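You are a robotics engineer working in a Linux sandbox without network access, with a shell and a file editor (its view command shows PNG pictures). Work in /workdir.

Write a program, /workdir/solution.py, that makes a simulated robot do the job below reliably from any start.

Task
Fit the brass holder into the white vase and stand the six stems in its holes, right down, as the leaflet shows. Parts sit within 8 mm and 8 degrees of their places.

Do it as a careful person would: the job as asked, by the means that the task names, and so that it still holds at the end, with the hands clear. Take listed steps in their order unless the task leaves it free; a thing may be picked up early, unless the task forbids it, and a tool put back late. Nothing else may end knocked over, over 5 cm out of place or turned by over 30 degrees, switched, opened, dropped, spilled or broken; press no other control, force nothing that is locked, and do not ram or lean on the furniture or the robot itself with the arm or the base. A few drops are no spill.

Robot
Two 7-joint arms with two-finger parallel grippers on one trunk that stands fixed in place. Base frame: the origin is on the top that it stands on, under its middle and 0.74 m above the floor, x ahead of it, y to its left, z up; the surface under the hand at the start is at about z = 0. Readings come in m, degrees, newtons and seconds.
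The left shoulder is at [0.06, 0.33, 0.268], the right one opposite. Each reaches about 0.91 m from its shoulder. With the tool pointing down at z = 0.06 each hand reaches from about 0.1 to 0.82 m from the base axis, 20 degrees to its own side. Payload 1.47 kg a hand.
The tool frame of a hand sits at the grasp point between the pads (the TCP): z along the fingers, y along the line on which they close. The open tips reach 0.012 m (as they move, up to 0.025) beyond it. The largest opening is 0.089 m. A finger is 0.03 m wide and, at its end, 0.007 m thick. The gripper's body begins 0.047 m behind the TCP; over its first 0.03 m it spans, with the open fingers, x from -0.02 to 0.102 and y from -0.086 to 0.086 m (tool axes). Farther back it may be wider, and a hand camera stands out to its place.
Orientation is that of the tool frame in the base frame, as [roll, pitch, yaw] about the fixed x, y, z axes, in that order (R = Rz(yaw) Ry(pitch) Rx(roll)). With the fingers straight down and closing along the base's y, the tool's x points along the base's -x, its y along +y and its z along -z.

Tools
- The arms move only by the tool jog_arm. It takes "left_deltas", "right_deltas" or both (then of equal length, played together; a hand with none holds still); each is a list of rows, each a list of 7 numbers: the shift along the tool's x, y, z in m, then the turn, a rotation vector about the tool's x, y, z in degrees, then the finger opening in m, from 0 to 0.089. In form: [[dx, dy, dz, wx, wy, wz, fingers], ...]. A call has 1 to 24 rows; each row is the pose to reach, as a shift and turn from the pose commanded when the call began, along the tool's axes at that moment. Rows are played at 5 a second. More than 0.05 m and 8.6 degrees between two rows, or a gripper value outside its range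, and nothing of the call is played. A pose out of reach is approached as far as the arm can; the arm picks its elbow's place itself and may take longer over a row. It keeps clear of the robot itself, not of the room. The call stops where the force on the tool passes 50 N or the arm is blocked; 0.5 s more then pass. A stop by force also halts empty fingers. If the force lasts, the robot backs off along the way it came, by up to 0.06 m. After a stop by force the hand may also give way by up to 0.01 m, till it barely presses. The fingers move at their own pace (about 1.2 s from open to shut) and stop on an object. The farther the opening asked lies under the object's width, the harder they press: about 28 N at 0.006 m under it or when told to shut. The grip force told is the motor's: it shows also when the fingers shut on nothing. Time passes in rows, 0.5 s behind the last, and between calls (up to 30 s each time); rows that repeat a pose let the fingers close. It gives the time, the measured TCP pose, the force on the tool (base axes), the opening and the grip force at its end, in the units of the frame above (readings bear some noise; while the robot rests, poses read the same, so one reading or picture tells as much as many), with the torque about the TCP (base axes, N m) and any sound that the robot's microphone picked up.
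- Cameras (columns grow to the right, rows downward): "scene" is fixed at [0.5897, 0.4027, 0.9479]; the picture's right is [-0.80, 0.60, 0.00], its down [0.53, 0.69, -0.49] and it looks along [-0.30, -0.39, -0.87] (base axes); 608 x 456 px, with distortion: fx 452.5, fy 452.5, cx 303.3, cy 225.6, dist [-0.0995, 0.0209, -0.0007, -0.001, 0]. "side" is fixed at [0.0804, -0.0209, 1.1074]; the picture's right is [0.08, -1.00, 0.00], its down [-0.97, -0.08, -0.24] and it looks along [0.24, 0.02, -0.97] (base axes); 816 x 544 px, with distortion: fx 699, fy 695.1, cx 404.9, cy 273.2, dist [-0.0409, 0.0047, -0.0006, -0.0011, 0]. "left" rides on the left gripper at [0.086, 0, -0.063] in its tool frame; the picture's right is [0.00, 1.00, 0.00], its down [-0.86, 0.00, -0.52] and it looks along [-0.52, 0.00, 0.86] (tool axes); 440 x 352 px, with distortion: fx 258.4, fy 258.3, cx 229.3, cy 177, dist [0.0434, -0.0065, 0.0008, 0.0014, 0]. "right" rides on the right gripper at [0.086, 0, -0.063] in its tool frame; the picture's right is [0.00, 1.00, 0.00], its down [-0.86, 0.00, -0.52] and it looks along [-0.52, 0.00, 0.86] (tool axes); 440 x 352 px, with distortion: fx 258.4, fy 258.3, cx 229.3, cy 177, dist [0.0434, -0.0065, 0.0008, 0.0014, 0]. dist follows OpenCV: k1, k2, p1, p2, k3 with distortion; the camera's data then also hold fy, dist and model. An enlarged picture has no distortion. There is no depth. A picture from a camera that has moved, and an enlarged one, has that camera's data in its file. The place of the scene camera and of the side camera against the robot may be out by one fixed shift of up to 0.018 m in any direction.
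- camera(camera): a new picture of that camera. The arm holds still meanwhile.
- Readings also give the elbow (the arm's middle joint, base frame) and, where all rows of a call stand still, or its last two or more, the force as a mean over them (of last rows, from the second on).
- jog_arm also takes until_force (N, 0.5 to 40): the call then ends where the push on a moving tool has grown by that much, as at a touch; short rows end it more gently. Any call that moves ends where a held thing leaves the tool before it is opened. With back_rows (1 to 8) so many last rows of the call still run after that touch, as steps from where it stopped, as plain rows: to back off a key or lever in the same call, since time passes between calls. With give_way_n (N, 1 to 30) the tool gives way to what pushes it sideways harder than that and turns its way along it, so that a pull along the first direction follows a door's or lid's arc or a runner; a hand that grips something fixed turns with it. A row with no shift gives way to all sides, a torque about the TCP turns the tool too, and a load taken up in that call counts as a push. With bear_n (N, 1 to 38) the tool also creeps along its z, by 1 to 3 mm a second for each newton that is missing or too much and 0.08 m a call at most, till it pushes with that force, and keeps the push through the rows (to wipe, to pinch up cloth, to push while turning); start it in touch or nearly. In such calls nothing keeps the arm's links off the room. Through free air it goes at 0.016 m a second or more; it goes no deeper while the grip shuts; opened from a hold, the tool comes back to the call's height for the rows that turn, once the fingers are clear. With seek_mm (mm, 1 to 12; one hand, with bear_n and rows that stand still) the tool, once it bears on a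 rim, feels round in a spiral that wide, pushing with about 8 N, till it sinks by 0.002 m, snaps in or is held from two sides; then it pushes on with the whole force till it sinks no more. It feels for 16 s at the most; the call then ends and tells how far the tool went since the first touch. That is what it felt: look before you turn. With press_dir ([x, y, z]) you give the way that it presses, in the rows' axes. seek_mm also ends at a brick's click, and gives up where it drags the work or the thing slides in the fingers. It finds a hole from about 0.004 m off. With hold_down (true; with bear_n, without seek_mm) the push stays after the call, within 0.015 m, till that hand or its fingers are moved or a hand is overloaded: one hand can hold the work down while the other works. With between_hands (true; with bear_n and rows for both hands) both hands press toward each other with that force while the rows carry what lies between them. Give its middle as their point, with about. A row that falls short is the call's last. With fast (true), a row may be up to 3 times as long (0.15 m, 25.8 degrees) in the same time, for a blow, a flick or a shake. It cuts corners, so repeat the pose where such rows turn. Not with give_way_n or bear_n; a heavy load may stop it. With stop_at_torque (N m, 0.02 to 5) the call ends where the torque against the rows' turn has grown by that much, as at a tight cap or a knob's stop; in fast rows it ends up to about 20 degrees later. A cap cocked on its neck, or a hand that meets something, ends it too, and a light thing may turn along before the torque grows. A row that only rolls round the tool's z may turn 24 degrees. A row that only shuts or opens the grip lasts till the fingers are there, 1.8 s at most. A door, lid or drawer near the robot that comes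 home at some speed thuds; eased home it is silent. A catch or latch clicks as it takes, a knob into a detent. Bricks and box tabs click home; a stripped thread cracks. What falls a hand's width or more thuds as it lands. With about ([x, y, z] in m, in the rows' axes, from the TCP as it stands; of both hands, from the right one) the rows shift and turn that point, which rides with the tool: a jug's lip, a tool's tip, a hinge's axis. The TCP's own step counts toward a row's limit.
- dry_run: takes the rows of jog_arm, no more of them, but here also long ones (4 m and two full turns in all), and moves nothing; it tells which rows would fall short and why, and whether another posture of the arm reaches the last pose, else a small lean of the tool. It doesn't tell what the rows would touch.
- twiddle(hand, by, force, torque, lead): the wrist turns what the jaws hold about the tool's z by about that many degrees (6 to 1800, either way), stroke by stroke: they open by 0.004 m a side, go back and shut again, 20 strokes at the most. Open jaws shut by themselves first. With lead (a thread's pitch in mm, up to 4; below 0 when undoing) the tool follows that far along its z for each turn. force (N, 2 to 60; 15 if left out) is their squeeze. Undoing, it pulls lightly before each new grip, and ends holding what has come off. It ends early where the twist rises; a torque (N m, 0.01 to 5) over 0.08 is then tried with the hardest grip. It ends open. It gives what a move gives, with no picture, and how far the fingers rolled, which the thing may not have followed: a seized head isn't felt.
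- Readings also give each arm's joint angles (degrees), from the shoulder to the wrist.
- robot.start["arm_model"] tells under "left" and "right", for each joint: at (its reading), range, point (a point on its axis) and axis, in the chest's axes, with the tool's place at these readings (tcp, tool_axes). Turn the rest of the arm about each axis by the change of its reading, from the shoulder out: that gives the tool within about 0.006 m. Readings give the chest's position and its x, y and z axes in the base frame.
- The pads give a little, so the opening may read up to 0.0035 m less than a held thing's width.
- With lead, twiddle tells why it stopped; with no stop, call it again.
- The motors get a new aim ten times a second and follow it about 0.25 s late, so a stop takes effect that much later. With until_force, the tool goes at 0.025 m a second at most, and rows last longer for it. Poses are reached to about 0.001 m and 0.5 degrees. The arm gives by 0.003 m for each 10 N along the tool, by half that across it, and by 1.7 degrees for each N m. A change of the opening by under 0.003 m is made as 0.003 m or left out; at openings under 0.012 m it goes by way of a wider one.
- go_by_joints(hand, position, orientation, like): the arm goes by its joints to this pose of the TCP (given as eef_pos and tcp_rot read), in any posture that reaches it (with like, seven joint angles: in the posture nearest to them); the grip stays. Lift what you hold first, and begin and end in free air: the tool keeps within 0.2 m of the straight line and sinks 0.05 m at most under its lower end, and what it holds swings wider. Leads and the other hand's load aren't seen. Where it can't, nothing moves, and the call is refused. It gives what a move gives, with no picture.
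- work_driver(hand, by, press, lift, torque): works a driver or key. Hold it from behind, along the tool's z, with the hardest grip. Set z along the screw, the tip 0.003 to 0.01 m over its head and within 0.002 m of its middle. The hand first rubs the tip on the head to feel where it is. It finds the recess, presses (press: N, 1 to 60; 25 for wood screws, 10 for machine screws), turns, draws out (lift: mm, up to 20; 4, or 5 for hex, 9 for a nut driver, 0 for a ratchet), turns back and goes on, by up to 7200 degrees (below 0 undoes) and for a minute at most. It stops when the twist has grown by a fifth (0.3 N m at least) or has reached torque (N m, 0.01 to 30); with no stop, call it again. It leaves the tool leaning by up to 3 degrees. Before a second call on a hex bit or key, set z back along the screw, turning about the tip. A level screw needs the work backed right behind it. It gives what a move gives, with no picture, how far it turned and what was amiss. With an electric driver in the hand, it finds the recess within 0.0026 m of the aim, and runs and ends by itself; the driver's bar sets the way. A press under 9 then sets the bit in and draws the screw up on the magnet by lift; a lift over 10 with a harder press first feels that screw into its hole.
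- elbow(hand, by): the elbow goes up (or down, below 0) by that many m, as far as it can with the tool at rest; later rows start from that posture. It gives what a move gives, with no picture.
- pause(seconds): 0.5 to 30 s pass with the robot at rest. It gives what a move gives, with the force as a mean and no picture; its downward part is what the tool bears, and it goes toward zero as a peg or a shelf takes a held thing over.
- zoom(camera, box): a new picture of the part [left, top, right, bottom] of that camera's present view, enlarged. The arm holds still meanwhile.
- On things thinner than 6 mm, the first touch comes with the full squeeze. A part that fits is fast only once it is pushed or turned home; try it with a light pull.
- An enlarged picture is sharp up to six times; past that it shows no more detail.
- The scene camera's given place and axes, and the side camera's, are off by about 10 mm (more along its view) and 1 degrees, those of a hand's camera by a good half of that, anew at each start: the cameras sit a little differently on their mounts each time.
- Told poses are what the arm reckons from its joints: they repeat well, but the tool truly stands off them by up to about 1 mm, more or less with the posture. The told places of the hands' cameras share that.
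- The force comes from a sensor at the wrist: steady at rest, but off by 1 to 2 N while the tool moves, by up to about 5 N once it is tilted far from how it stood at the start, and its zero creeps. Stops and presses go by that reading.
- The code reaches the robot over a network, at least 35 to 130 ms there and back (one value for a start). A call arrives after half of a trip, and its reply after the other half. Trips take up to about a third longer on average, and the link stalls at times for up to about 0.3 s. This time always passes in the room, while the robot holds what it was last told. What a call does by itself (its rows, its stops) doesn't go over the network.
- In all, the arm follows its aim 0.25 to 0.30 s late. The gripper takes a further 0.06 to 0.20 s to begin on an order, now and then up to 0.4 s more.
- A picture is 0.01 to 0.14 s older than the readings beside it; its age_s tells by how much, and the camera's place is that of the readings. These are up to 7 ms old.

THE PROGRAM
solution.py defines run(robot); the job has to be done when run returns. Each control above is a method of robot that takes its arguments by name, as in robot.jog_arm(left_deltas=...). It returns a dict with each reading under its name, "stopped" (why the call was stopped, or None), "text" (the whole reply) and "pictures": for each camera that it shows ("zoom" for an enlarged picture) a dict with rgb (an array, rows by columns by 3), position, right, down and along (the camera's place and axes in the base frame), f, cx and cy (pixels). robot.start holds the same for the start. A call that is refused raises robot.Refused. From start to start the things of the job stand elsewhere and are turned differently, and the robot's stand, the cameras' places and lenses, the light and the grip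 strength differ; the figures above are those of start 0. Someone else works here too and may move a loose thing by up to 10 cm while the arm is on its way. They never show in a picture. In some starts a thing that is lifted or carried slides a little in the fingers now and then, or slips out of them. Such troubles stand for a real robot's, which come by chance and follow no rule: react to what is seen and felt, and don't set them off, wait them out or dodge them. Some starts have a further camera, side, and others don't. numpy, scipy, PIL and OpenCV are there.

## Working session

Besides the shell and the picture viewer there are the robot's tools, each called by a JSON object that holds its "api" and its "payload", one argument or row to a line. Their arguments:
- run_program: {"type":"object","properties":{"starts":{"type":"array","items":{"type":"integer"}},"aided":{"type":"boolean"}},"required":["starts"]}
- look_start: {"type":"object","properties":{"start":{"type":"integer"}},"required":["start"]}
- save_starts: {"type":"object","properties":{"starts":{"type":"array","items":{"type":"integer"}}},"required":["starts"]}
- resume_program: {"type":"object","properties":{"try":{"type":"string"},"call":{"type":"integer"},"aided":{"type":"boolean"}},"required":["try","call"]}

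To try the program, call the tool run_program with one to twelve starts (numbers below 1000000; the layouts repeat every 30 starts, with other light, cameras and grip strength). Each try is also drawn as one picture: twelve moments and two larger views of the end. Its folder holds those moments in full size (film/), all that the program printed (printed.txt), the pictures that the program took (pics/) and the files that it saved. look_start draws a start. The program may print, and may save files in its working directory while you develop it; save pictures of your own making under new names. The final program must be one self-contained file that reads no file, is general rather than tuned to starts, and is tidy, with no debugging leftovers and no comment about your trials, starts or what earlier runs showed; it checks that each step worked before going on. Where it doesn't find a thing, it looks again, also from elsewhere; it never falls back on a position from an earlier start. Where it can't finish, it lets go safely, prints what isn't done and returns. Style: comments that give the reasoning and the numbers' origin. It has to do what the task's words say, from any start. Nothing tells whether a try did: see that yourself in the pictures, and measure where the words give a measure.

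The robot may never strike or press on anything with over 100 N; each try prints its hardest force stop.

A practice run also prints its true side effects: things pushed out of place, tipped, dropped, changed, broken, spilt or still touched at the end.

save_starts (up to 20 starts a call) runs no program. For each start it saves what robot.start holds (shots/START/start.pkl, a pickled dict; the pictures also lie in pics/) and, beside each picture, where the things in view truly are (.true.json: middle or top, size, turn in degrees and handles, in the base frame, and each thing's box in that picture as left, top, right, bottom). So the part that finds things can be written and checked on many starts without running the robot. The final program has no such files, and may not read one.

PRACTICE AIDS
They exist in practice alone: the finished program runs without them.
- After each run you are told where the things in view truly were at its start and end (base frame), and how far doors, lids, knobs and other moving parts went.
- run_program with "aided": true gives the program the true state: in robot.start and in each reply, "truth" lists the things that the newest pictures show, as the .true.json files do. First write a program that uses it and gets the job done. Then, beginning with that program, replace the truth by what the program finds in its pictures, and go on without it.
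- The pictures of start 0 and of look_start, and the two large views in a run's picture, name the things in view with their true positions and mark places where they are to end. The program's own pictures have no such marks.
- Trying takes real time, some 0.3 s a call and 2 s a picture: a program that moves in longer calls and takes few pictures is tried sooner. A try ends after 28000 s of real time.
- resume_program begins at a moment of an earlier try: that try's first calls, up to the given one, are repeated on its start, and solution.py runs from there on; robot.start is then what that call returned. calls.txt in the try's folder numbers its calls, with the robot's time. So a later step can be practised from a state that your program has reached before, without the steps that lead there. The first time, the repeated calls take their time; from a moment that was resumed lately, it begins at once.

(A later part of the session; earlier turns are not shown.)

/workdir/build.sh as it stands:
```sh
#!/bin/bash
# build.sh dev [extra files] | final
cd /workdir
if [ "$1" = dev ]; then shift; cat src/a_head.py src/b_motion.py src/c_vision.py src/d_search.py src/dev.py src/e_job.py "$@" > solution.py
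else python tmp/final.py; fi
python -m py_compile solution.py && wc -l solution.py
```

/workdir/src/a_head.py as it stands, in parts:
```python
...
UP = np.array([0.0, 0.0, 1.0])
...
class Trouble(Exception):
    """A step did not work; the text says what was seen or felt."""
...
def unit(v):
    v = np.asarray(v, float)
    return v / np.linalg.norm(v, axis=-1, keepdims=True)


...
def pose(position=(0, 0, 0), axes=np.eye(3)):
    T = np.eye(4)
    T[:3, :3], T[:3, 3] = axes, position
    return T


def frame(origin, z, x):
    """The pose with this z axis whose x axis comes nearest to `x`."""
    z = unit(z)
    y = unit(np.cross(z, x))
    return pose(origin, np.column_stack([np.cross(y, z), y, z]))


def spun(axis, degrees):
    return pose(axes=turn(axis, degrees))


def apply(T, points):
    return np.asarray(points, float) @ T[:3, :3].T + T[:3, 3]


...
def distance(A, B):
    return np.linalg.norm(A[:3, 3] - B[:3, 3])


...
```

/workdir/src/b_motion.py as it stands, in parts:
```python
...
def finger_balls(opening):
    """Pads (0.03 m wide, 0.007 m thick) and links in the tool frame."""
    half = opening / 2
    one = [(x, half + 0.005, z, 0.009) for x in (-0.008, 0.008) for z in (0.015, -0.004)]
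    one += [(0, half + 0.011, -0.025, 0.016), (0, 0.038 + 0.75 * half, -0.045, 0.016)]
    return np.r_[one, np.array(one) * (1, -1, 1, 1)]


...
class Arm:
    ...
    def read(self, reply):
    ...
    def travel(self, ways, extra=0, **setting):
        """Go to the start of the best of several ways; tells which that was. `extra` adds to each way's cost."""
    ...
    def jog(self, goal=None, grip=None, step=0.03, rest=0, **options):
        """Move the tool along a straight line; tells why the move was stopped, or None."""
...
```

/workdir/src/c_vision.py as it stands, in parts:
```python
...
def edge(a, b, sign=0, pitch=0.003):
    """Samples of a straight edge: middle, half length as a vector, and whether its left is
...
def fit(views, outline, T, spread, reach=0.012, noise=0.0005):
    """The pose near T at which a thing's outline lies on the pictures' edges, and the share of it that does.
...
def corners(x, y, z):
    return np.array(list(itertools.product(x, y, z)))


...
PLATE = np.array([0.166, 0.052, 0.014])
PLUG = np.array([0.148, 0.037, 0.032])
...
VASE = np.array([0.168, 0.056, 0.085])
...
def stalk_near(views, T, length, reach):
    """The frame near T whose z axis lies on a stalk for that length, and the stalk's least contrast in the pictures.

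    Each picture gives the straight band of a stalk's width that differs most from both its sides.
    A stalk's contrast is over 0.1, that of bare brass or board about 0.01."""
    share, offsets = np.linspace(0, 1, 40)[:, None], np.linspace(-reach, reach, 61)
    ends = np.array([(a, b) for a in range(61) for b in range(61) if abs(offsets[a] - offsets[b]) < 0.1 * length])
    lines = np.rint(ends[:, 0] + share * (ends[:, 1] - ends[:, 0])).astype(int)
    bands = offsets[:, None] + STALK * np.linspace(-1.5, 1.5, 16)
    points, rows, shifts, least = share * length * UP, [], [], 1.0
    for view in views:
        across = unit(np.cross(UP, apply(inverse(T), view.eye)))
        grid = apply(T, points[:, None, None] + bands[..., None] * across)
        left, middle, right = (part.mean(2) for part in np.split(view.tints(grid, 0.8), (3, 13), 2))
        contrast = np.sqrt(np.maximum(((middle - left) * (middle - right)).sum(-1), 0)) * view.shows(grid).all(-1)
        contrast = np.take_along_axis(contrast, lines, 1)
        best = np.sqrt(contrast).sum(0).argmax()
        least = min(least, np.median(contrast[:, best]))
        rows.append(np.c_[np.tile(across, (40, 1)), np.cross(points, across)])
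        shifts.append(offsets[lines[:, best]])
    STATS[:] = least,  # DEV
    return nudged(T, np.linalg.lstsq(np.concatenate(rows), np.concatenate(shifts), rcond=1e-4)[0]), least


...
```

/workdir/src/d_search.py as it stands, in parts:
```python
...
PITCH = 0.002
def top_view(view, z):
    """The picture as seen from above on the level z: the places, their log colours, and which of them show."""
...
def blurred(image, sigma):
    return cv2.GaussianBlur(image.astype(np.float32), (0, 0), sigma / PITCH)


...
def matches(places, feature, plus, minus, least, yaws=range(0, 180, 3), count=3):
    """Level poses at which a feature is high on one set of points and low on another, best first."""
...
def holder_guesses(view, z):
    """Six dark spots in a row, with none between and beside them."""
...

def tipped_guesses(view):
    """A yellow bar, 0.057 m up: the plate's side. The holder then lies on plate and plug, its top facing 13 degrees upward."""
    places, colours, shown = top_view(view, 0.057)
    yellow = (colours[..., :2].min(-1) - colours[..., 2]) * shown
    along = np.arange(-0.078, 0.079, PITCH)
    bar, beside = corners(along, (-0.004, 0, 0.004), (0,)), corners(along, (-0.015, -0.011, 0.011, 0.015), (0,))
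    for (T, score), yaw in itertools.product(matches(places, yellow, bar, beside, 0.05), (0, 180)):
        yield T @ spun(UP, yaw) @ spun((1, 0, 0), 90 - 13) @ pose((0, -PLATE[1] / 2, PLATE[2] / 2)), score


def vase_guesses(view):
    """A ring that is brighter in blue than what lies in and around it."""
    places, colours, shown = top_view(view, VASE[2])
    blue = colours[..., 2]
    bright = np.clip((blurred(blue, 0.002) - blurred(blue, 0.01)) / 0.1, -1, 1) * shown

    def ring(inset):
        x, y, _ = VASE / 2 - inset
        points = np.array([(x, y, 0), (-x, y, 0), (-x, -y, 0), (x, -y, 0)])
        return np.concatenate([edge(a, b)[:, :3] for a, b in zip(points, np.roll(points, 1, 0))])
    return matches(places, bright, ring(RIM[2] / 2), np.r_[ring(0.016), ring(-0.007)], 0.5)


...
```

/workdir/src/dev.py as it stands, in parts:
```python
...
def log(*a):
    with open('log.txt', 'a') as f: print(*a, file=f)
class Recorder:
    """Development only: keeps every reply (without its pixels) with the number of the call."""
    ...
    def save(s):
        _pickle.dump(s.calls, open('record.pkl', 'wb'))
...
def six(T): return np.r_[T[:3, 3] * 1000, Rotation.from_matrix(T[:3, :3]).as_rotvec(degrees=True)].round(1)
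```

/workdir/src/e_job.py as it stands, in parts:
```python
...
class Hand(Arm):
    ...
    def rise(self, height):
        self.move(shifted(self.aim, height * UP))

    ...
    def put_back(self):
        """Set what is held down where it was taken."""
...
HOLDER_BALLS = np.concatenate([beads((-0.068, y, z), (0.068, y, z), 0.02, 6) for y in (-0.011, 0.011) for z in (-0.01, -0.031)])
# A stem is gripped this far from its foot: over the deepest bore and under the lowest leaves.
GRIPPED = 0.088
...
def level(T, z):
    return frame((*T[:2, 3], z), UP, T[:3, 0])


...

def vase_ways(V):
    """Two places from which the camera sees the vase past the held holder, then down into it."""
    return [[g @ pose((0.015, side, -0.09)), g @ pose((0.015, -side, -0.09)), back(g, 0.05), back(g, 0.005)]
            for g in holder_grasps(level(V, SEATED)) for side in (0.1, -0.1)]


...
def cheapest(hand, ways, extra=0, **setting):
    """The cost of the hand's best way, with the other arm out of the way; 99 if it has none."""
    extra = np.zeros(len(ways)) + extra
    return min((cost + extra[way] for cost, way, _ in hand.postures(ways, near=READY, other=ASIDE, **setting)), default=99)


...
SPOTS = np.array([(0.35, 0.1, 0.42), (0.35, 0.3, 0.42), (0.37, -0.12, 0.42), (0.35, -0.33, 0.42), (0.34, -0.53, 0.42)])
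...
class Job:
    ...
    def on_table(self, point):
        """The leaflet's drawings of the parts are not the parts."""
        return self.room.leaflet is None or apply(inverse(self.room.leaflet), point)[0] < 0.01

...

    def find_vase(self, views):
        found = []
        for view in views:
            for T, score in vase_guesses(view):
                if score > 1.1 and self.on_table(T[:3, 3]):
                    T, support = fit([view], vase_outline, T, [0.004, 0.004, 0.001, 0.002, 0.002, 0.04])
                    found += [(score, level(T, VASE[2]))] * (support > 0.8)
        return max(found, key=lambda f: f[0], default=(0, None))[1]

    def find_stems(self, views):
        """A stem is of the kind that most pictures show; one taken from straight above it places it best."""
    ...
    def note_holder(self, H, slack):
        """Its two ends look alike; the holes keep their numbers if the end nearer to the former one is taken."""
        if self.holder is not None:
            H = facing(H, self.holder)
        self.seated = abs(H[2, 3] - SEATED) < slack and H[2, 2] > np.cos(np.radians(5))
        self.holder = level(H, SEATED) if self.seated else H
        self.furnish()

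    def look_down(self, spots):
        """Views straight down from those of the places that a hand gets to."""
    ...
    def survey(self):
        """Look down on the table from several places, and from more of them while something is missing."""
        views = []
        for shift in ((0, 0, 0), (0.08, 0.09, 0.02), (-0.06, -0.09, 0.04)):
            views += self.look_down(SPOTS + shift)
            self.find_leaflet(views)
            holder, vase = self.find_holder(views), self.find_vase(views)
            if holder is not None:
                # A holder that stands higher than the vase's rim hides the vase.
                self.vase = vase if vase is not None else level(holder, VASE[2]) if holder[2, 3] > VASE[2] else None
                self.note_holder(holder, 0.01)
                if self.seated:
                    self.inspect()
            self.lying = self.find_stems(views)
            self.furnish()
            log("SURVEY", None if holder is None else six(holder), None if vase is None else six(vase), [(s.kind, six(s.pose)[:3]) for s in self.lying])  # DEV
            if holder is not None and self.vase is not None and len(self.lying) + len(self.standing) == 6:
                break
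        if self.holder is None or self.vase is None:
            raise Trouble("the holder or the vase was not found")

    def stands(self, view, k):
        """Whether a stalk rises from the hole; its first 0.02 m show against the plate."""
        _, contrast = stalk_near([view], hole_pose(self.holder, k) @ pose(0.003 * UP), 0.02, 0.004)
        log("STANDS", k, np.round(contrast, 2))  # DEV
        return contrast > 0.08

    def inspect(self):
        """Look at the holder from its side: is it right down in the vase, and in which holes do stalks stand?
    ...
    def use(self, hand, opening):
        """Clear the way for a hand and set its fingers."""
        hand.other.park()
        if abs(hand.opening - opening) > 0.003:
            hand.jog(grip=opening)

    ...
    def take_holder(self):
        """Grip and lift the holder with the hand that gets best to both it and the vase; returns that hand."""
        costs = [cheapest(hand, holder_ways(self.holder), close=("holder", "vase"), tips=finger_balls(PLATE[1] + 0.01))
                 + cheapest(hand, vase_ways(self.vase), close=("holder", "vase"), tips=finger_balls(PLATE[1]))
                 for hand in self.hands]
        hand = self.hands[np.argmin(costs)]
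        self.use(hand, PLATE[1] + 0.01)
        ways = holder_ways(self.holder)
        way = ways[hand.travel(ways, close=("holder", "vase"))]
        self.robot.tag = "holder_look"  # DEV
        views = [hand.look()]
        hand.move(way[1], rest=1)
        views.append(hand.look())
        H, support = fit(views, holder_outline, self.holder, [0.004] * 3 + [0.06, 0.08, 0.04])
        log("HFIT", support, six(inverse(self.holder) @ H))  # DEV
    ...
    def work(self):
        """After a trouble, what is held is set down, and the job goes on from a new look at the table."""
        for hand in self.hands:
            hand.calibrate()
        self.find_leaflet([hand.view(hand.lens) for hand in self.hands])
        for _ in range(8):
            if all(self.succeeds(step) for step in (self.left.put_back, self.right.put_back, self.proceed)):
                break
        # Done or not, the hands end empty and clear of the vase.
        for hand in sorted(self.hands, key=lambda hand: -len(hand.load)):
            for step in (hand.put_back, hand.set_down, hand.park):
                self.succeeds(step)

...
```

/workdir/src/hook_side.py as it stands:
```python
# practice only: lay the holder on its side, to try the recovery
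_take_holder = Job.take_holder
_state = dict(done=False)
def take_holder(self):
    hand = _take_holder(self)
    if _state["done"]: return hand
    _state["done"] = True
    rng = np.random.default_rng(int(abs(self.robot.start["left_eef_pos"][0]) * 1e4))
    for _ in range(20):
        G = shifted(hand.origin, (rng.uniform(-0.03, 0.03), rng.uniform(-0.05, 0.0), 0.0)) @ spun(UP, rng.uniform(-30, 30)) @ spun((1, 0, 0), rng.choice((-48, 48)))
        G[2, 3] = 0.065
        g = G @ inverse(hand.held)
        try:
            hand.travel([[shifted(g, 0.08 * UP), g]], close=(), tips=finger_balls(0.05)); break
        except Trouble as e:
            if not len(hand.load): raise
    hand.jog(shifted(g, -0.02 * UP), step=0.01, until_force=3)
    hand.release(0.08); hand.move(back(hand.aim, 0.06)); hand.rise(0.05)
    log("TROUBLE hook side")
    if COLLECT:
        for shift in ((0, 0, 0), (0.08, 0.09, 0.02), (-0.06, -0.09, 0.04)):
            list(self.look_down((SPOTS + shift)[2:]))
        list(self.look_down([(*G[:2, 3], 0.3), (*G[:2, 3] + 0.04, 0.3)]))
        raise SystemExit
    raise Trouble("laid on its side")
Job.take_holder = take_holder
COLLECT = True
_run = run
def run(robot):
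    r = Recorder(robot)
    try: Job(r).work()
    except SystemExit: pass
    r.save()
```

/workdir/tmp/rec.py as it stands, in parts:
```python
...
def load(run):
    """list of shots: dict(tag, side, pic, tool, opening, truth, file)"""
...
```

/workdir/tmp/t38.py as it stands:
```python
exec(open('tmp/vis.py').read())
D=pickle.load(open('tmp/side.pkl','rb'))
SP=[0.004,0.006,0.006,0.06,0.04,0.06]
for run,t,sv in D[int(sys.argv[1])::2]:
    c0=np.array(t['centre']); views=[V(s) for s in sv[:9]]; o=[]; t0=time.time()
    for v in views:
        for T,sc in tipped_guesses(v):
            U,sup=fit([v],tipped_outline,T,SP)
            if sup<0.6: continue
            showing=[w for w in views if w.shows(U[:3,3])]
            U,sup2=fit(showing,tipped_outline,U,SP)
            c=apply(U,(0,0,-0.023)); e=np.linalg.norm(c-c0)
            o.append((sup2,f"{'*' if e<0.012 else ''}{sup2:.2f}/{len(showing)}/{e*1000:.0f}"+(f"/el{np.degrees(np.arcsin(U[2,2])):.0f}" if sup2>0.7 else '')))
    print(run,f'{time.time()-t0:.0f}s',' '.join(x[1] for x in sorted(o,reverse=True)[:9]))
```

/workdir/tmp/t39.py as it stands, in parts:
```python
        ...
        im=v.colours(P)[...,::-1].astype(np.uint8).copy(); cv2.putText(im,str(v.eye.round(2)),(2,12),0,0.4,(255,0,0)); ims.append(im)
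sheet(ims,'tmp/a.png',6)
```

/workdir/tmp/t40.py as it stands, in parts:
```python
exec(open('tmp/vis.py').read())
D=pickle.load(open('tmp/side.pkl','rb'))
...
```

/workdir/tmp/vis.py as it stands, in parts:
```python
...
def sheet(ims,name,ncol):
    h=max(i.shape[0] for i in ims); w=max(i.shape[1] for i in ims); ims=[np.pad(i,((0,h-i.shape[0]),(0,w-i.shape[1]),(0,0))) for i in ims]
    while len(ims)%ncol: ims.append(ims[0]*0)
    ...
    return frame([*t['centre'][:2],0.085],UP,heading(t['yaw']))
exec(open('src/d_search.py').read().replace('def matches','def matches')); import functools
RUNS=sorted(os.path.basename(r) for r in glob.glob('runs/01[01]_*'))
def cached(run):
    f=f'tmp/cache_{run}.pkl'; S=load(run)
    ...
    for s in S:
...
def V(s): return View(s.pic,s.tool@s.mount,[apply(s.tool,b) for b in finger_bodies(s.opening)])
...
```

```bash
cd /workdir && export OMP_NUM_THREADS=1 OPENBLAS_NUM_THREADS=1 && python - <<'E'
s=open('src/d_search.py').read()
a=s.index('def tipped_guesses'); b=s.index('def vase_guesses')
s=s[:a]+'''def tipped_guesses(view):
    """On its side the holder lies on plate and plug, its top facing 13 degrees upward. The plate's side is then
    a bar 0.057 m up that is brighter and less red than cork and wood, whether it shows yellow or glints white."""
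    places, colours, shown = top_view(view, 0.057)
    pale = blurred(2 * colours[..., 1] - colours[..., 0], 0.0015)
    narrow = np.minimum(ndimage.white_tophat(pale, round(0.022 / PITCH)) / 0.2, 1) * shown
    along = np.arange(-0.078, 0.079, PITCH)
    bar, beside = corners(along, (-0.004, 0, 0.004), (0,)), corners(along, (-0.015, -0.011, 0.011, 0.015), (0,))
    for (T, _), yaw in itertools.product(matches(places, narrow, bar, beside, 0.55, count=4), (0, 180)):
        yield T @ spun(UP, yaw) @ spun((1, 0, 0), 90 - 13) @ pose((0, -PLATE[1] / 2, PLATE[2] / 2))


'''+s[b:]
open('src/d_search.py','w').write(s)
E
sed -i 's/for T,sc in tipped_guesses/for T in tipped_guesses/; s/o.append((sup2,f"{'"'"'\*'"'"' if e<0.012 else '"'"''"'"'}{sup2:.2f}/o.append((sup2,f"{'"'"'*'"'"' if e<0.012 else '"'"''"'"'}{sup:.2f}>{sup2:.2f}/' tmp/t38.py
(python tmp/t38.py 0 > tmp/o0.txt & python tmp/t38.py 1 > tmp/o1.txt; wait); cat tmp/o0.txt tmp/o1.txt
```

```text
022_start300 20s *0.96>0.81/6/2/el10 *0.92>0.81/6/2/el10 *0.70>0.81/6/2/el9 *0.82>0.81/6/2/el10 0.82>0.73/6/437/el2 0.90>0.69/7/436 0.78>0.64/6/31 0.84>0.64/6/437 0.67>0.58/6/448
022_start302 15s *0.92>0.75/4/2/el14 *0.99>0.75/4/2/el14 *0.82>0.73/4/2/el13 *0.96>0.72/4/2/el13 0.77>0.71/7/494/el7 0.70>0.68/7/492 0.68>0.64/4/43 0.68>0.62/8/473 0.73>0.60/7/496
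022_start304 13s 0.90>0.71/5/466/el8 0.87>0.65/6/469 0.69>0.63/6/468 0.74>0.61/6/465 0.70>0.60/6/466 0.75>0.57/5/471 0.65>0.56/5/473 0.68>0.55/6/470 0.69>0.53/6/451
022_start307 18s *0.91>0.73/6/2/el14 *0.88>0.73/6/2/el14 *0.87>0.73/6/2/el14 *0.88>0.73/6/2/el14 *0.94>0.72/6/2/el14 0.80>0.63/6/423 0.82>0.62/6/423 0.87>0.59/6/423 0.63>0.59/6/424
022_start309 13s 0.87>0.68/7/466 *0.98>0.67/4/4 *0.91>0.67/4/4 0.80>0.66/7/467 *0.87>0.65/4/4 0.77>0.65/6/484 0.86>0.59/7/470 0.73>0.58/8/471 0.69>0.57/6/485
021_start149 20s *0.99>0.79/6/4/el14 *0.97>0.78/6/4/el14 *0.95>0.78/6/4/el14 *0.90>0.78/6/4/el14 *0.97>0.78/6/4/el14 *0.85>0.78/6/4/el14 0.62>0.59/8/334 0.75>0.58/8/329 0.79>0.58/6/344
022_start301 14s 0.66>0.72/2/31/el24 0.75>0.72/4/24/el20 0.62>0.65/7/517 0.78>0.64/7/535 0.71>0.63/7/521 0.83>0.63/7/521 0.94>0.63/7/521 0.82>0.63/7/528 0.73>0.62/9/517
022_start303 17s 0.70>0.68/6/407 *0.90>0.68/7/3 0.81>0.66/6/392 0.74>0.66/6/398 0.69>0.63/6/397 0.64>0.60/6/428 0.62>0.60/6/428 0.90>0.60/6/410 0.60>0.58/3/574
022_start305 18s *0.86>0.81/7/2/el14 *0.76>0.80/7/2/el14 *0.81>0.80/7/2/el14 *0.87>0.80/7/2/el14 *0.98>0.80/7/2/el14 *0.87>0.80/7/2/el14 *0.78>0.80/7/2/el14 0.88>0.72/5/415/el7 0.81>0.67/5/420
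022_start308 18s 0.83>0.67/6/409 *0.85>0.66/6/2 *0.92>0.63/6/3 *0.86>0.63/6/3 *0.99>0.63/6/2 *0.85>0.63/6/3 0.71>0.63/7/410 0.64>0.61/7/405 0.68>0.60/6/425
021_start147 18s *0.83>0.83/6/3/el13 *0.99>0.83/6/3/el13 *0.88>0.83/6/3/el13 *0.99>0.81/6/3/el13 *0.97>0.81/6/3/el13 0.74>0.73/6/34/el-13 0.64>0.72/6/34/el-13 0.90>0.61/6/412 0.75>0.59/6/27
```

```bash
cd /workdir && export OMP_NUM_THREADS=1 OPENBLAS_NUM_THREADS=1 && cat > tmp/t41.py <<'E'
exec(open('tmp/vis.py').read())
ims=[]
for run in ['021_start%d'%i for i in range(144,156)]:
    S=cached(run); sv=[s for s in S if s.tag=='survey'][:5]
    v=[(s,V(s)) for s in sv]
    best=None
    for s,w in v:
        for T,sc in holder_guesses(w,0.052):
            if sc>0.8 and (best is None or np.linalg.norm((w.eye-T[:3,3])[:2])<best[0]): best=np.linalg.norm((w.eye-T[:3,3])[:2]),w,T
    _,w,T=best
    u,ww=np.meshgrid(np.linspace(-.2,.2,260),np.linspace(-.16,.16,208))
    P=T[:3,3]*(1,1,0)+(0,0,0.007)+u[...,None]*T[:3,0]-ww[...,None]*T[:3,1]
    im=w.colours(P)[...,::-1].astype(np.uint8).copy(); cv2.putText(im,str(T[:2,3].round(2)),(2,12),0,0.4,(255,0,0)); ims.append(im)
sheet(ims,'tmp/a.png',6)
E
python tmp/t41.py; grep -h "jog t" runs/021_start144/log.txt | sed -n 1,12p | cut -c1-170
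```

```text
right jog t 26.2 [ 0.3604 -0.5651  0.3216] err [-0.1  0.4 -0. ] f [-0.5, -0.5, 0.0] m [0.05, -0.05, -0.07] op 0.0619 None
right jog t 32.0 [ 0.3897 -0.5343  0.1748] err [ 0.   0.1 -0.1] f [0.2, -0.2, -0.1] m [0.03, 0.03, 0.0] op 0.0619 None
right jog t 33.4 [ 0.3838 -0.5339  0.097 ] err [ 0.1  0.4 -0.7] f [0.5, 0.1, 0.0] m [-0.01, 0.06, 0.0] op 0.0619 None
right jog t 35.6 [ 0.3838 -0.5338  0.0578] err [-0.3 -0.1  0.1] f [0.2, -0.2, -0.1] m [0.03, 0.04, 0.0] op 0.0619 None
right jog t 37.6 [ 0.3838 -0.5339  0.058 ] err [-0.3 -0.2  0.3] f [0.1, -0.2, 0.0] m [0.03, 0.02, 0.0] op 0.052 None
right jog t 39.0 [ 0.3841 -0.5339  0.1581] err [-0.  -0.2  0.4] f [0.1, 0.0, -1.7] m [0.0, 0.01, -0.01] op 0.052 None
right jog t 44.5 [ 0.4403 -0.0566  0.1914] err [-0.1 -0.5 -0.6] f [0.3, -0.1, -1.6] m [0.01, 0.05, 0.0] op 0.052 None
right jog t 46.0 [ 0.4304 -0.157   0.1523] err [ 0.5 -0.3  0.3] f [0.0, -0.2, -1.7] m [0.02, 0.01, -0.01] op 0.052 None
right jog t 47.4 [ 0.4322 -0.1622  0.1566] err [ 0.2 -0.4  0.1] f [-0.2, 0.0, -2.0] m [0.01, -0.03, -0.02] op 0.052 None
right jog t 49.5 [ 0.432  -0.1621  0.1361] err [ 0.1 -0.4 -0.4] f [-0.2, 0.0, -1.8] m [0.01, -0.03, -0.03] op 0.052 None
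right jog t 50.7 [ 0.4281 -0.1663  0.137 ] err [1.  0.6 0.5] f [1.9, 2.4, -1.6] m [0.12, -0.1, -0.17] op 0.052 None
right jog t 52.1 [ 0.4301 -0.1573  0.1311] err [1.1 0.4 1.5] f [2.9, 2.3, -1.2] m [0.13, -0.11, 0.01] op 0.052 None
```

View /workdir/tmp/a.png

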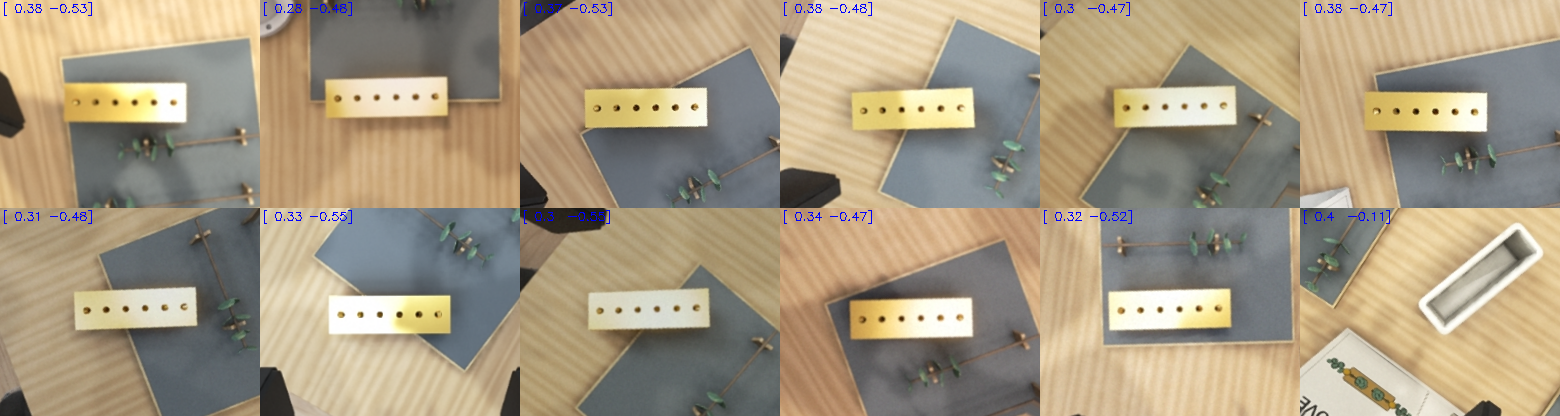

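```bash
cd /workdir && export OMP_NUM_THREADS=1 OPENBLAS_NUM_THREADS=1 && cat > tmp/t42.py <<'E'
exec(open('tmp/vis.py').read())
D=pickle.load(open('tmp/side.pkl','rb'))
SP=[0.004,0.006,0.006,0.12,0.04,0.06]
for run,t,sv in D[int(sys.argv[1])::2]:
    c0=np.array(t['centre']); views=[V(s) for s in sv[9:]]; o=[]; t0=time.time()
    if not views: continue
    for v in views:
        for T in tipped_guesses(v):
            U,sup2=fit(views,tipped_outline,T,SP)
            c=apply(U,(0,0,-0.023)); e=np.linalg.norm(c-c0)
            o.append((sup2,f"{'*' if e<0.012 else ''}{sup2:.2f}/{e*1000:.0f}"+(f"/el{np.degrees(np.arcsin(U[2,2])):.0f}" if sup2>0.6 else '')))
    print(run,t['tilt'],f'{time.time()-t0:.0f}s',' '.join(x[1] for x in sorted(o,reverse=True)[:9]))
E
(python tmp/t42.py 0 > tmp/o0.txt & python tmp/t42.py 1 > tmp/o1.txt; wait); cat tmp/o0.txt tmp/o1.txt
```

```text
022_start300 80 1s *0.95/1/el10 *0.95/1/el10 0.69/28/el-1 0.60/30
022_start304 76 1s *0.93/1/el14 *0.93/1/el14 0.59/28 0.49/16 0.48/21 0.47/14 0.34/24 0.34/23
022_start307 76 1s *0.89/0/el14 *0.89/0/el14 0.54/23 0.53/22
022_start309 76 1s *0.93/2/el14 *0.93/2/el14 0.53/20 0.51/20
022_start303 76 2s *0.87/2/el14 *0.87/2/el14 0.53/20 0.45/16 0.44/21 0.42/32 0.40/14 0.40/33
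022_start305 76 1s *0.85/1/el14 *0.85/1/el14 0.55/22 0.55/22
022_start308 76 1s *0.96/2/el14 *0.95/2/el14 0.64/28/el-3 0.61/28/el-3 *0.51/2 *0.46/8 0.45/26 0.40/18
```

```bash
cd /workdir && export OMP_NUM_THREADS=1 OPENBLAS_NUM_THREADS=1 && python - <<'E'
s=open('src/e_job.py').read()
def rep(a,b):
    global s
    assert s.count(a)==1,a
    s=s.replace(a,b)
rep('''def vase_ways(V):''','''def tipping_ways(H):
    """A fingertip comes down before the top of a holder on its side, and leads it round the plug's lower edge.

    With its top facing 72 degrees upward, the holder's weight is well past that edge and takes it onto its plug."""
    pivot, touch = np.array([0, -PLUG[1] / 2, -PLATE[2] - PLUG[2]]), np.array([0, 0.017, 0])
    front = unit(H[:3, 2] * (1, 1, 0))
    arc = [apply(H @ pose(pivot) @ spun((1, 0, 0), a), touch - pivot)
           for a in np.linspace(0, np.degrees(np.arcsin(H[2, 2])) - 72, 5)]
    tips = [arc[0] + 0.012 * front + 0.07 * UP, arc[0] + 0.012 * front, *arc, arc[-1] + 0.07 * UP]
    # At this opening the tips reach 0.02 m beyond the TCP, and the other finger stays behind the plug.
    return [[frame(tip - WIDE / 2 * front + 0.02 * UP, -UP, side * H[:3, 0]) for tip in tips] for side in (1, -1)]


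def vase_ways(V):''')
rep('''# A stem is gripped this far''','''# The opening for the plate: 0.005 m to spare on each side.
WIDE = PLATE[1] + 0.01
# A stem is gripped this far''')
s=s.replace('tips=finger_balls(PLATE[1] + 0.01)','tips=finger_balls(WIDE)').replace('self.use(hand, PLATE[1] + 0.01)','self.use(hand, WIDE)')
rep('''    def find_vase(self, views):''','''    def find_tipped_holder(self, views):
        """From afar a board's edge or the vase's rim can pass for the holder on its side; two close views tell."""
        spread = [0.004, 0.006, 0.006, 0.12, 0.04, 0.06]
        found = [fit([view], tipped_outline, T, spread) for view in views for T in tipped_guesses(view)
                 if self.on_table(T[:3, 3]) and distance(level(T, VASE[2]), self.vase) > 0.075]
        for _ in range(3):
            T, support = max(found, key=lambda f: f[1], default=(None, 0))
            if support < 0.65:
                break
            found = [f for f in found if distance(f[0], T) > 0.06]
            close = list(self.look_down([(*T[:2, 3] + aside, 0.3) for aside in (-0.02, 0.02)]))
            H, support = max((fit(close, tipped_outline, guess, spread) for view in close for guess in tipped_guesses(view)),
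                             key=lambda f: f[1], default=(None, 0))
            log("TIPPED", six(T), round(support, 2), None if H is None else (six(H), np.degrees(np.arcsin(H[2, 2])).round()))  # DEV
            if support > 0.75 and H[2, 3] < 0.045:
                return H
        return None

    def find_vase(self, views):''')
rep('''for shift in ((0, 0, 0), (0.08, 0.09, 0.02), (-0.06, -0.09, 0.04)):''','''for shift in ((0, 0, 0), (0.08, 0.09, 0.02), (-0.06, -0.09, 0.04), (0.1, -0.08, 0)):''')
rep('''                    self.inspect()
            self.lying = self.find_stems(views)''','''                    self.inspect()
            elif not self.seated:
                self.holder, self.vase = None, vase
            self.lying = self.find_stems(views)''')
rep('''        if self.holder is None or self.vase is None:
            raise Trouble("the holder or the vase was not found")
''','''        if self.vase is None:
            raise Trouble("the vase was not found")
        if self.holder is None:
            self.tip_up(self.find_tipped_holder(views))
            raise Trouble("the holder had fallen on its side")
''')
rep('''    def take_holder(self):''','''    def tip_up(self, H):
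        """Push a holder that lies on its side back onto its plug."""
        if H is None:
            raise Trouble("the holder was not found")
        self.note_holder(H, 0)
        ways = tipping_ways(H)
        hand = min(self.hands, key=lambda hand: cheapest(hand, ways, close=("holder",), tips=finger_balls(WIDE)))
        self.use(hand, WIDE)
        # It weighs under 2 N, so a push of 8 N means that something is in its way.
        for T in ways[hand.travel(ways, close=("holder",))][1:-1]:
            if hand.jog(T, step=0.005, until_force=8):
                break
        hand.rise(0.07)

    def take_holder(self):''')
rep('return contrast > 0.08','return contrast > 0.04')
rep('for _ in range(8):\n            if all(self.succeeds','for _ in range(10):\n            if all(self.succeeds')
open('src/e_job.py','w').write(s)
s=open('src/c_vision.py').read()
rep("A stalk's contrast is over 0.1, that of bare brass or board about 0.01.","A stalk's contrast is 0.06 or more, that of bare brass or board about 0.01.")
open('src/c_vision.py','w').write(s)
s=open('src/hook_side.py').read()
s=s[:s.index('    if COLLECT:')]+'''    raise Trouble("laid on its side")
Job.take_holder = take_holder
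_lower = Job.lower_holder
def lower_holder(self, hand):
    hand.put_back(); raise SystemExit
if SHORT: Job.lower_holder = lower_holder
_run = run
def run(robot):
    r = Recorder(robot)
    try: Job(r).work()
    except SystemExit: pass
    r.save()
'''
s=s.replace('_take_holder = Job.take_holder','SHORT = True\n_take_holder = Job.take_holder')
open('src/hook_side.py','w').write(s)
E
./build.sh dev src/hook_side.py
```

```text
1565 solution.py
```

{"api": "run_program", "payload": {
  "starts": [300,304,308,309],
  "aided": true
}}

```text
start 300: the program ran to its end; ended at 287 s after 146 calls; force stops 0; side effects: none; picture: runs/023_start300/film.png
truly, at the start (base frame, m): white vase middle [0.432, -0.086, 0.043], turned 66.0 degrees; brass stem holder middle [0.31, -0.479, 0.032], turned 71.0 degrees; yellow drumstick flower middle [0.274, 0.37, 0.036], turned -84.0 degrees; long eucalyptus sprig middle [0.313, 0.309, 0.036], turned -84.0 degrees; short eucalyptus sprig middle [0.289, 0.226, 0.036], turned -84.0 degrees; yellow drumstick flower middle [0.297, 0.161, 0.036], turned -84.0 degrees; long eucalyptus sprig middle [0.354, -0.264, 0.036], turned -90.0 degrees; short eucalyptus sprig middle [0.322, -0.349, 0.036], turned -90.0 degrees; vase parts board middle [0.317, 0.274, 0.02], turned -84.0 degrees; vase leaflet middle [0.636, 0.029, 0.133], turned -86.0 degrees; vase fittings board middle [0.355, -0.364, 0.02], turned -90.0 degrees
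truly, at the end (base frame, m): white vase middle [0.432, -0.086, 0.043], turned 66.0 degrees; brass stem holder middle [0.31, -0.482, 0.032], turned 47.0 degrees; yellow drumstick flower middle [0.274, 0.37, 0.036], turned -84.0 degrees; long eucalyptus sprig middle [0.313, 0.309, 0.036], turned -84.0 degrees; short eucalyptus sprig middle [0.289, 0.226, 0.036], turned -84.0 degrees; yellow drumstick flower middle [0.297, 0.161, 0.036], turned -84.0 degrees; long eucalyptus sprig middle [0.354, -0.264, 0.036], turned -90.0 degrees; short eucalyptus sprig middle [0.322, -0.349, 0.036], turned -90.0 degrees; vase fittings board middle [0.355, -0.364, 0.02], turned -90.0 degrees
Trouble: laid on its side.
Trouble: the holder had fallen on its side.

start 304: the program ran to its end; ended at 324 s after 166 calls; force stops 0; side effects: none; picture: runs/023_start304/film.png
truly, at the start (base frame, m): white vase middle [0.349, -0.07, 0.043], turned 128.0 degrees; brass stem holder middle [0.322, -0.521, 0.032], turned 13.0 degrees; yellow drumstick flower middle [0.296, 0.328, 0.036], turned -87.0 degrees; long eucalyptus sprig middle [0.331, 0.265, 0.036], turned -87.0 degrees; short eucalyptus sprig middle [0.303, 0.184, 0.036], turned -87.0 degrees; yellow drumstick flower middle [0.307, 0.119, 0.036], turned -87.0 degrees; long eucalyptus sprig middle [0.319, -0.336, 0.036], turned -77.0 degrees; short eucalyptus sprig middle [0.307, -0.427, 0.036], turned -77.0 degrees; vase leaflet middle [0.631, -0.061, 0.133], turned -90.0 degrees; vase parts board middle [0.333, 0.23, 0.02], turned -87.0 degrees; vase fittings board middle [0.343, -0.434, 0.02], turned -77.0 degrees
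truly, at the end (base frame, m): white vase middle [0.349, -0.07, 0.043], turned 128.0 degrees; brass stem holder middle [0.309, -0.525, 0.032], turned 39.0 degrees; yellow drumstick flower middle [0.296, 0.328, 0.036], turned -87.0 degrees; long eucalyptus sprig middle [0.331, 0.265, 0.036], turned -87.0 degrees; short eucalyptus sprig middle [0.303, 0.184, 0.036], turned -87.0 degrees; yellow drumstick flower middle [0.307, 0.119, 0.036], turned -87.0 degrees; long eucalyptus sprig middle [0.319, -0.336, 0.036], turned -77.0 degrees; short eucalyptus sprig middle [0.307, -0.427, 0.036], turned -77.0 degrees; vase fittings board middle [0.343, -0.434, 0.02], turned -77.0 degrees
Trouble: laid on its side.
Trouble: the holder had fallen on its side.
Trouble: what the right hand held has slipped out.

start 308: the program ran to its end; ended at 355 s after 172 calls; force stops 0; side effects: none; picture: runs/023_start308/film.png
truly, at the start (base frame, m): white vase middle [0.429, -0.111, 0.043], turned -161.0 degrees; brass stem holder middle [0.321, -0.478, 0.032], turned 9.0 degrees; yellow drumstick flower middle [0.254, 0.269, 0.036], turned -80.0 degrees; long eucalyptus sprig middle [0.298, 0.211, 0.036], turned -80.0 degrees; short eucalyptus sprig middle [0.28, 0.126, 0.036], turned -80.0 degrees; yellow drumstick flower middle [0.292, 0.062, 0.036], turned -80.0 degrees; long eucalyptus sprig middle [0.333, -0.294, 0.036], turned -81.0 degrees; short eucalyptus sprig middle [0.314, -0.383, 0.036], turned -81.0 degrees; vase leaflet middle [0.646, -0.148, 0.133], turned -88.0 degrees; vase parts board middle [0.304, 0.176, 0.02], turned -80.0 degrees; vase fittings board middle [0.349, -0.393, 0.02], turned -81.0 degrees
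truly, at the end (base frame, m): white vase middle [0.429, -0.111, 0.043], turned -161.0 degrees; brass stem holder middle [0.388, -0.438, 0.032], turned 16.0 degrees; yellow drumstick flower middle [0.254, 0.269, 0.036], turned -80.0 degrees; long eucalyptus sprig middle [0.298, 0.211, 0.036], turned -80.0 degrees; short eucalyptus sprig middle [0.28, 0.126, 0.036], turned -80.0 degrees; yellow drumstick flower middle [0.292, 0.062, 0.036], turned -80.0 degrees; long eucalyptus sprig middle [0.333, -0.294, 0.036], turned -81.0 degrees; short eucalyptus sprig middle [0.314, -0.383, 0.036], turned -81.0 degrees; vase fittings board middle [0.349, -0.393, 0.02], turned -81.0 degrees; vase leaflet middle [0.646, -0.148, 0.133], turned -88.0 degrees
Trouble: the holder is not between the fingers.
Trouble: laid on its side.
Trouble: the holder had fallen on its side.

start 309: the program ran to its end; ended at 296 s after 144 calls; force stops 0; side effects: none; picture: runs/023_start309/film.png
truly, at the start (base frame, m): white vase middle [0.449, -0.147, 0.043], turned 58.0 degrees; brass stem holder middle [0.353, -0.563, 0.03], turned -142.0 degrees; yellow drumstick flower middle [0.28, 0.286, 0.036], turned -91.0 degrees; long eucalyptus sprig middle [0.311, 0.22, 0.036], turned -91.0 degrees; short eucalyptus sprig middle [0.277, 0.141, 0.036], turned -91.0 degrees; yellow drumstick flower middle [0.276, 0.076, 0.036], turned -91.0 degrees; long eucalyptus sprig middle [0.317, -0.316, 0.036], turned -86.0 degrees; short eucalyptus sprig middle [0.29, -0.403, 0.036], turned -86.0 degrees; vase parts board middle [0.311, 0.185, 0.02], turned -91.0 degrees; vase leaflet middle [0.637, -0.063, 0.133], turned -91.0 degrees; vase fittings board middle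 [0.324, -0.416, 0.02], turned -86.0 degrees
truly, at the end (base frame, m): white vase middle [0.449, -0.147, 0.043], turned 58.0 degrees; brass stem holder middle [0.347, -0.581, 0.028], turned -150.0 degrees; yellow drumstick flower middle [0.28, 0.286, 0.036], turned -91.0 degrees; long eucalyptus sprig middle [0.311, 0.22, 0.036], turned -91.0 degrees; short eucalyptus sprig middle [0.277, 0.141, 0.036], turned -91.0 degrees; yellow drumstick flower middle [0.276, 0.076, 0.036], turned -91.0 degrees; long eucalyptus sprig middle [0.317, -0.316, 0.036], turned -86.0 degrees; short eucalyptus sprig middle [0.29, -0.403, 0.036], turned -86.0 degrees; vase fittings board middle [0.324, -0.416, 0.02], turned -86.0 degrees
Trouble: laid on its side.
Trouble: the holder had fallen on its side.
```

```bash
cd /workdir && for r in runs/023_start*; do echo $r; grep -A14 TIPPED $r/log.txt | grep -v "swing\|travel" | cut -c1-150 | sed 's/ m \[.*op/ op/'; grep "HFIT" $r/log.txt; done
```

```text
runs/023_start300
TIPPED [ 352.2 -523.    38.1   77.7   29.6   42.2] 0.96 (array([ 351.9, -525. ,   34.9,   77.2,   30. ,   42.2]), np.float64(10.0))
right jog t 206.8 [ 0.413  -0.5029  0.202 ] err [-0.3  0.1  0.4] f [0.1, -0.4, 0.3] op 0.062 None
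right jog t 212.4 [ 0.335  -0.5112  0.072 ] err [-0.2 -0.2  0.4] f [-0.2, -0.3, 0.2] op 0.062 None
right jog t 213.6 [ 0.3259 -0.5023  0.0718] err [-0.5  0.5  0.2] f [0.1, -0.3, -0.2] op 0.062 None
right jog t 214.9 [ 0.3164 -0.4945  0.0806] err [-0.   0.1 -0.1] f [0.5, -0.7, 0.6] op 0.062 None
right jog t 216.3 [ 0.3051 -0.485   0.0855] err [-0.1 -0.2 -0.4] f [0.0, -0.6, 0.6] op 0.062 None
right jog t 217.7 [ 0.2933 -0.4741  0.0866] err [-0.2  0.1 -0.3] f [-0.2, -0.3, 0.0] op 0.062 None
right jog t 219.6 [ 0.2818 -0.4636  0.0834] err [-0.5 -0.  -0.3] f [-0.2, -0.6, 0.2] op 0.062 None
right jog t 220.9 [ 0.2819 -0.4632  0.154 ] err [-0.4  0.4  0.3] f [0.0, -0.4, 0.2] op 0.062 None
TROUBLE the holder had fallen on its side
HFIT 0.9349775784753364 [ 1.2 -1.9 -0.5  0.2  2.5  0.1]
HFIT 0.9198966408268734 [ 0.9  0.2 -0.3 -0.7 -0.3 -0.1]
runs/023_start304
TIPPED [ 346.5 -572.7   45.1   70.1   24.4   34.2] 0.86 (array([ 348.3, -575.3,   37.8,   72.8,   26. ,   32.9]), np.float64(14.0))
right jog t 212.2 [ 0.4077 -0.5531  0.2016] err [ 0.1 -0.4 -0. ] f [-0.2, -0.2, 0.0] op 0.062 None
right jog t 217.9 [ 0.3335 -0.5576  0.074 ] err [-0.3 -0.3 -0.3] f [-0.1, -0.1, -0.1] op 0.062 None
right jog t 219.1 [ 0.3257 -0.549   0.074 ] err [-0.6 -1.  -0.3] f [-0.1, -0.4, 0.0] op 0.062 None
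right jog t 220.4 [ 0.3182 -0.5387  0.0818] err [-0.2 -0.5 -0. ] f [-0.1, -0.3, 0.0] op 0.062 None
right jog t 221.6 [ 0.3095 -0.5273  0.0862] err [-0.   0.   0.2] f [0.2, 0.0, 0.2] op 0.062 None
right jog t 222.9 [ 0.3    -0.516   0.0861] err [-0.3 -0.1 -0.5] f [0.2, -0.5, -0.2] op 0.062 None
right jog t 224.1 [ 0.2913 -0.5053  0.0833] err [ 0.  -0.5 -0.1] f [0.2, -0.2, -0.2] op 0.062 None
right jog t 225.4 [ 0.2906 -0.5047  0.1532] err [-0.7  0.1 -0.2] f [-0.5, -0.3, -0.1] op 0.062 None
TROUBLE the holder had fallen on its side
HFIT 0.984375 [ 2.2 -0.3 -2.2 -0.1  1.7 -0.1]
HFIT 0.9575892857142857 [ 2.  -0.9 -3.2 -0.3  2.5  0.1]
HFIT 0.953125 [ 1.9 -1.2 -3.  -0.9  1.3 -0.1]
runs/023_start308
TIPPED [ 402.7 -492.2   41.5   74.3   11.5   13.7] 0.94 (array([ 404.1, -493.5,   37.8,   75.3,   11.6,   13.9]), np.float64(14.0))
right jog t 274.6 [ 0.4635 -0.4733  0.2012] err [-0.3 -1.1 -0.4] f [-0.7, -0.5, 1.3] op 0.0619 None
right jog t 285.4 [ 0.3979 -0.4706  0.0738] err [ 0.3  0.7 -0.5] f [0.0, 0.4, 0.1] op 0.0619 None
right jog t 286.7 [ 0.3943 -0.46    0.0742] err [ 0.2 -0.2 -0.1] f [0.0, -0.1, -0.5] op 0.0619 None
right jog t 287.9 [ 0.3907 -0.4474  0.0817] err [ 0.2  0.3 -0.1] f [0.3, -0.3, 0.2] op 0.0619 None
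right jog t 289.2 [ 0.3867 -0.4343  0.086 ] err [ 0.2 -0.  -0. ] f [0.5, -0.1, 0.4] op 0.0619 None
right jog t 290.4 [ 0.3824 -0.4203  0.0864] err [ 0.1 -0.  -0.1] f [0.1, 0.0, -0.2] op 0.0619 None
right jog t 291.7 [ 0.3783 -0.4061  0.0834] err [0.2 0.5 0. ] f [0.1, 0.1, -0.1] op 0.0619 None
right jog t 292.9 [ 0.378  -0.4062  0.1538] err [-0.1  0.4  0.4] f [0.1, 0.0, 0.0] op 0.0619 None
TROUBLE the holder had fallen on its side
HFIT 0.9797752808988764 [ 1.4 -0.9 -1.2 -0.3 -0.3 -0.1]
HFIT 0.9428571428571428 [ 1.1 -1.5 -1.5  1.5 -2.1  0.5]
HFIT 0.9425837320574163 [ 0.8 -1.  -0.5  1.5 -1.3  0.4]
runs/023_start309
TIPPED [ 386.7 -624.    29.3   71.6   26.5   36.1] 0.91 (array([ 387.3, -626.3,   28.4,   72.2,   27.6,   35. ]), np.float64(14.0))
right jog t 218.2 [ 0.4477 -0.604   0.2012] err [-0.   0.  -0.4] f [-0.2, -0.6, -0.2] op 0.062 None
right jog t 223.7 [ 0.3718 -0.6093  0.0645] err [-0.2 -0.3 -0.4] f [0.2, -1.0, 0.1] op 0.062 None
right jog t 224.8 [ 0.3638 -0.6002  0.0654] err [-0.3 -0.2  0.5] f [-0.2, -0.6, 0.0] op 0.062 None
right jog t 226.1 [ 0.3553 -0.5907  0.0724] err [-0.5 -0.1  0. ] f [0.3, -1.1, 0.2] op 0.062 None
right jog t 227.3 [ 0.3466 -0.5801  0.0771] err [ 0.1 -0.1  0.5] f [0.3, -1.2, 0.7] op 0.062 None
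right jog t 228.4 [ 0.3362 -0.5691  0.0775] err [-0.6 -0.   0.4] f [0.2, -1.0, 0.5] op 0.062 None
right jog t 229.6 [ 0.3267 -0.5584  0.0738] err [-0.6 -0.  -0.1] f [-0.1, -0.7, -0.1] op 0.062 None
right jog t 231.0 [ 0.3266 -0.5586  0.1444] err [-0.7 -0.2  0.5] f [0.2, -0.8, -0.1] op 0.062 None
TROUBLE the holder had fallen on its side
HFIT 0.8596059113300493 [ 0.3 -1.8  0.6  5.6 -1.6  0.3]
HFIT 0.8452088452088452 [ 0.9 -0.9 -0.7  3.2 -1.4  0.4]
```

View /workdir/runs/023_start309/film.png

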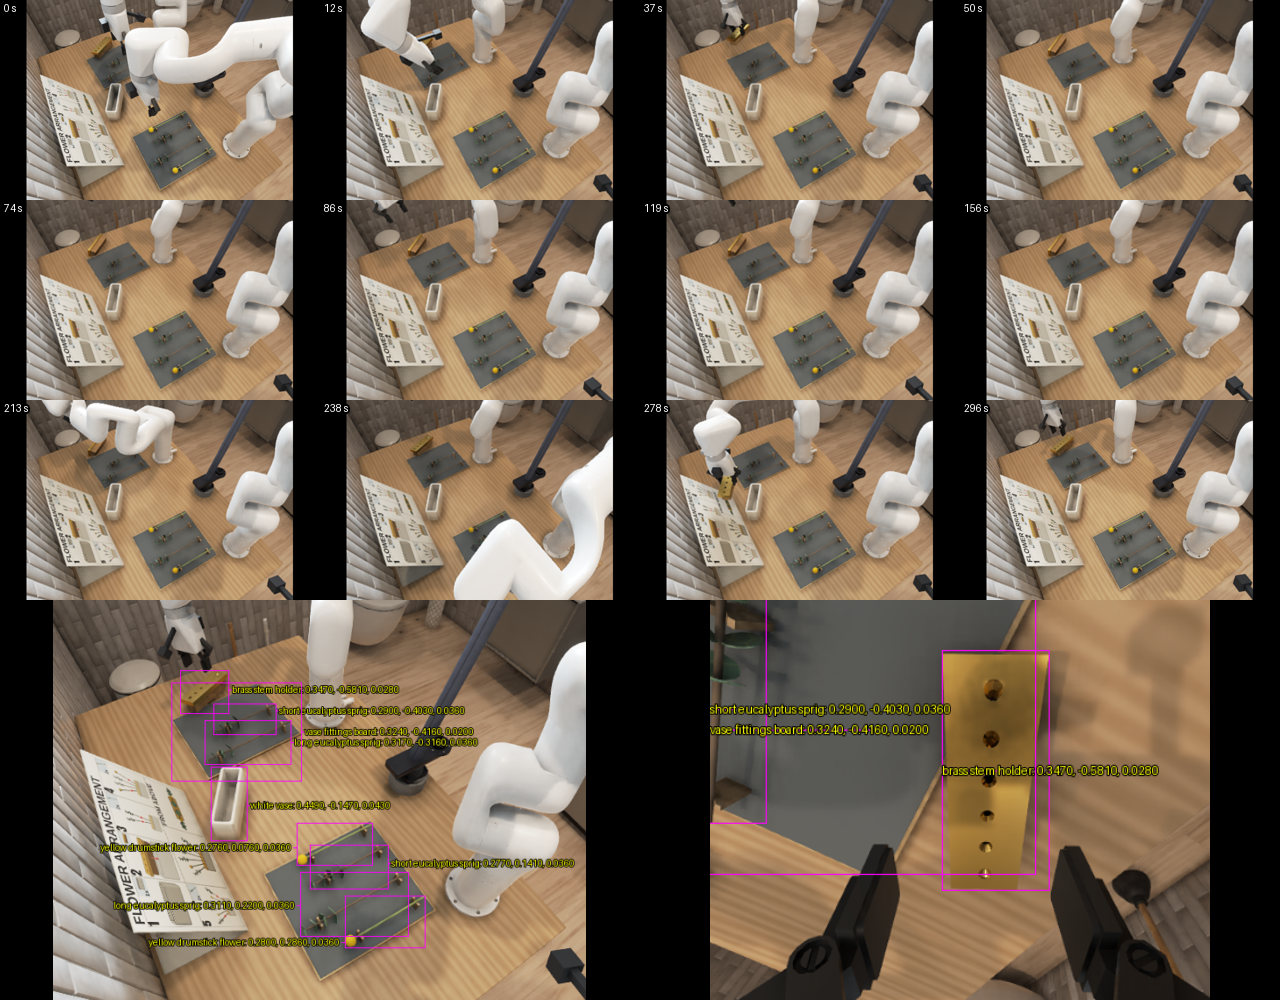

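```bash
cd /workdir && export OMP_NUM_THREADS=1 OPENBLAS_NUM_THREADS=1 && python - <<'E'
s=open('src/e_job.py').read()
def rep(a,b):
    global s
    assert s.count(a)==1,a
    s=s.replace(a,b)
rep('''            views += self.look_down(SPOTS + shift)
''','''            new = list(self.look_down(SPOTS + shift))
            views += new
''')
rep('''            if holder is not None and self.vase is not None and len(self.lying) + len(self.standing) == 6:
                break
        if self.vase is None:
            raise Trouble("the vase was not found")
        if self.holder is None:
            self.tip_up(self.find_tipped_holder(views))
            raise Trouble("the holder had fallen on its side")
''','''            if holder is not None and self.vase is not None and len(self.lying) + len(self.standing) == 6:
                break
            tipped = self.find_tipped_holder(new) if self.holder is None and self.vase is not None else None
            if tipped is not None:
                self.tip_up(tipped)
                raise Trouble("the holder had fallen on its side")
        if self.holder is None or self.vase is None:
            raise Trouble("the holder or the vase was not found")
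''')
rep('''        if H is None:
            raise Trouble("the holder was not found")
        self.note_holder(H, 0)''','''        self.note_holder(H, 0)''')
open('src/e_job.py','w').write(s)
E
./build.sh dev src/hook_side.py
```

```text
1565 solution.py
```

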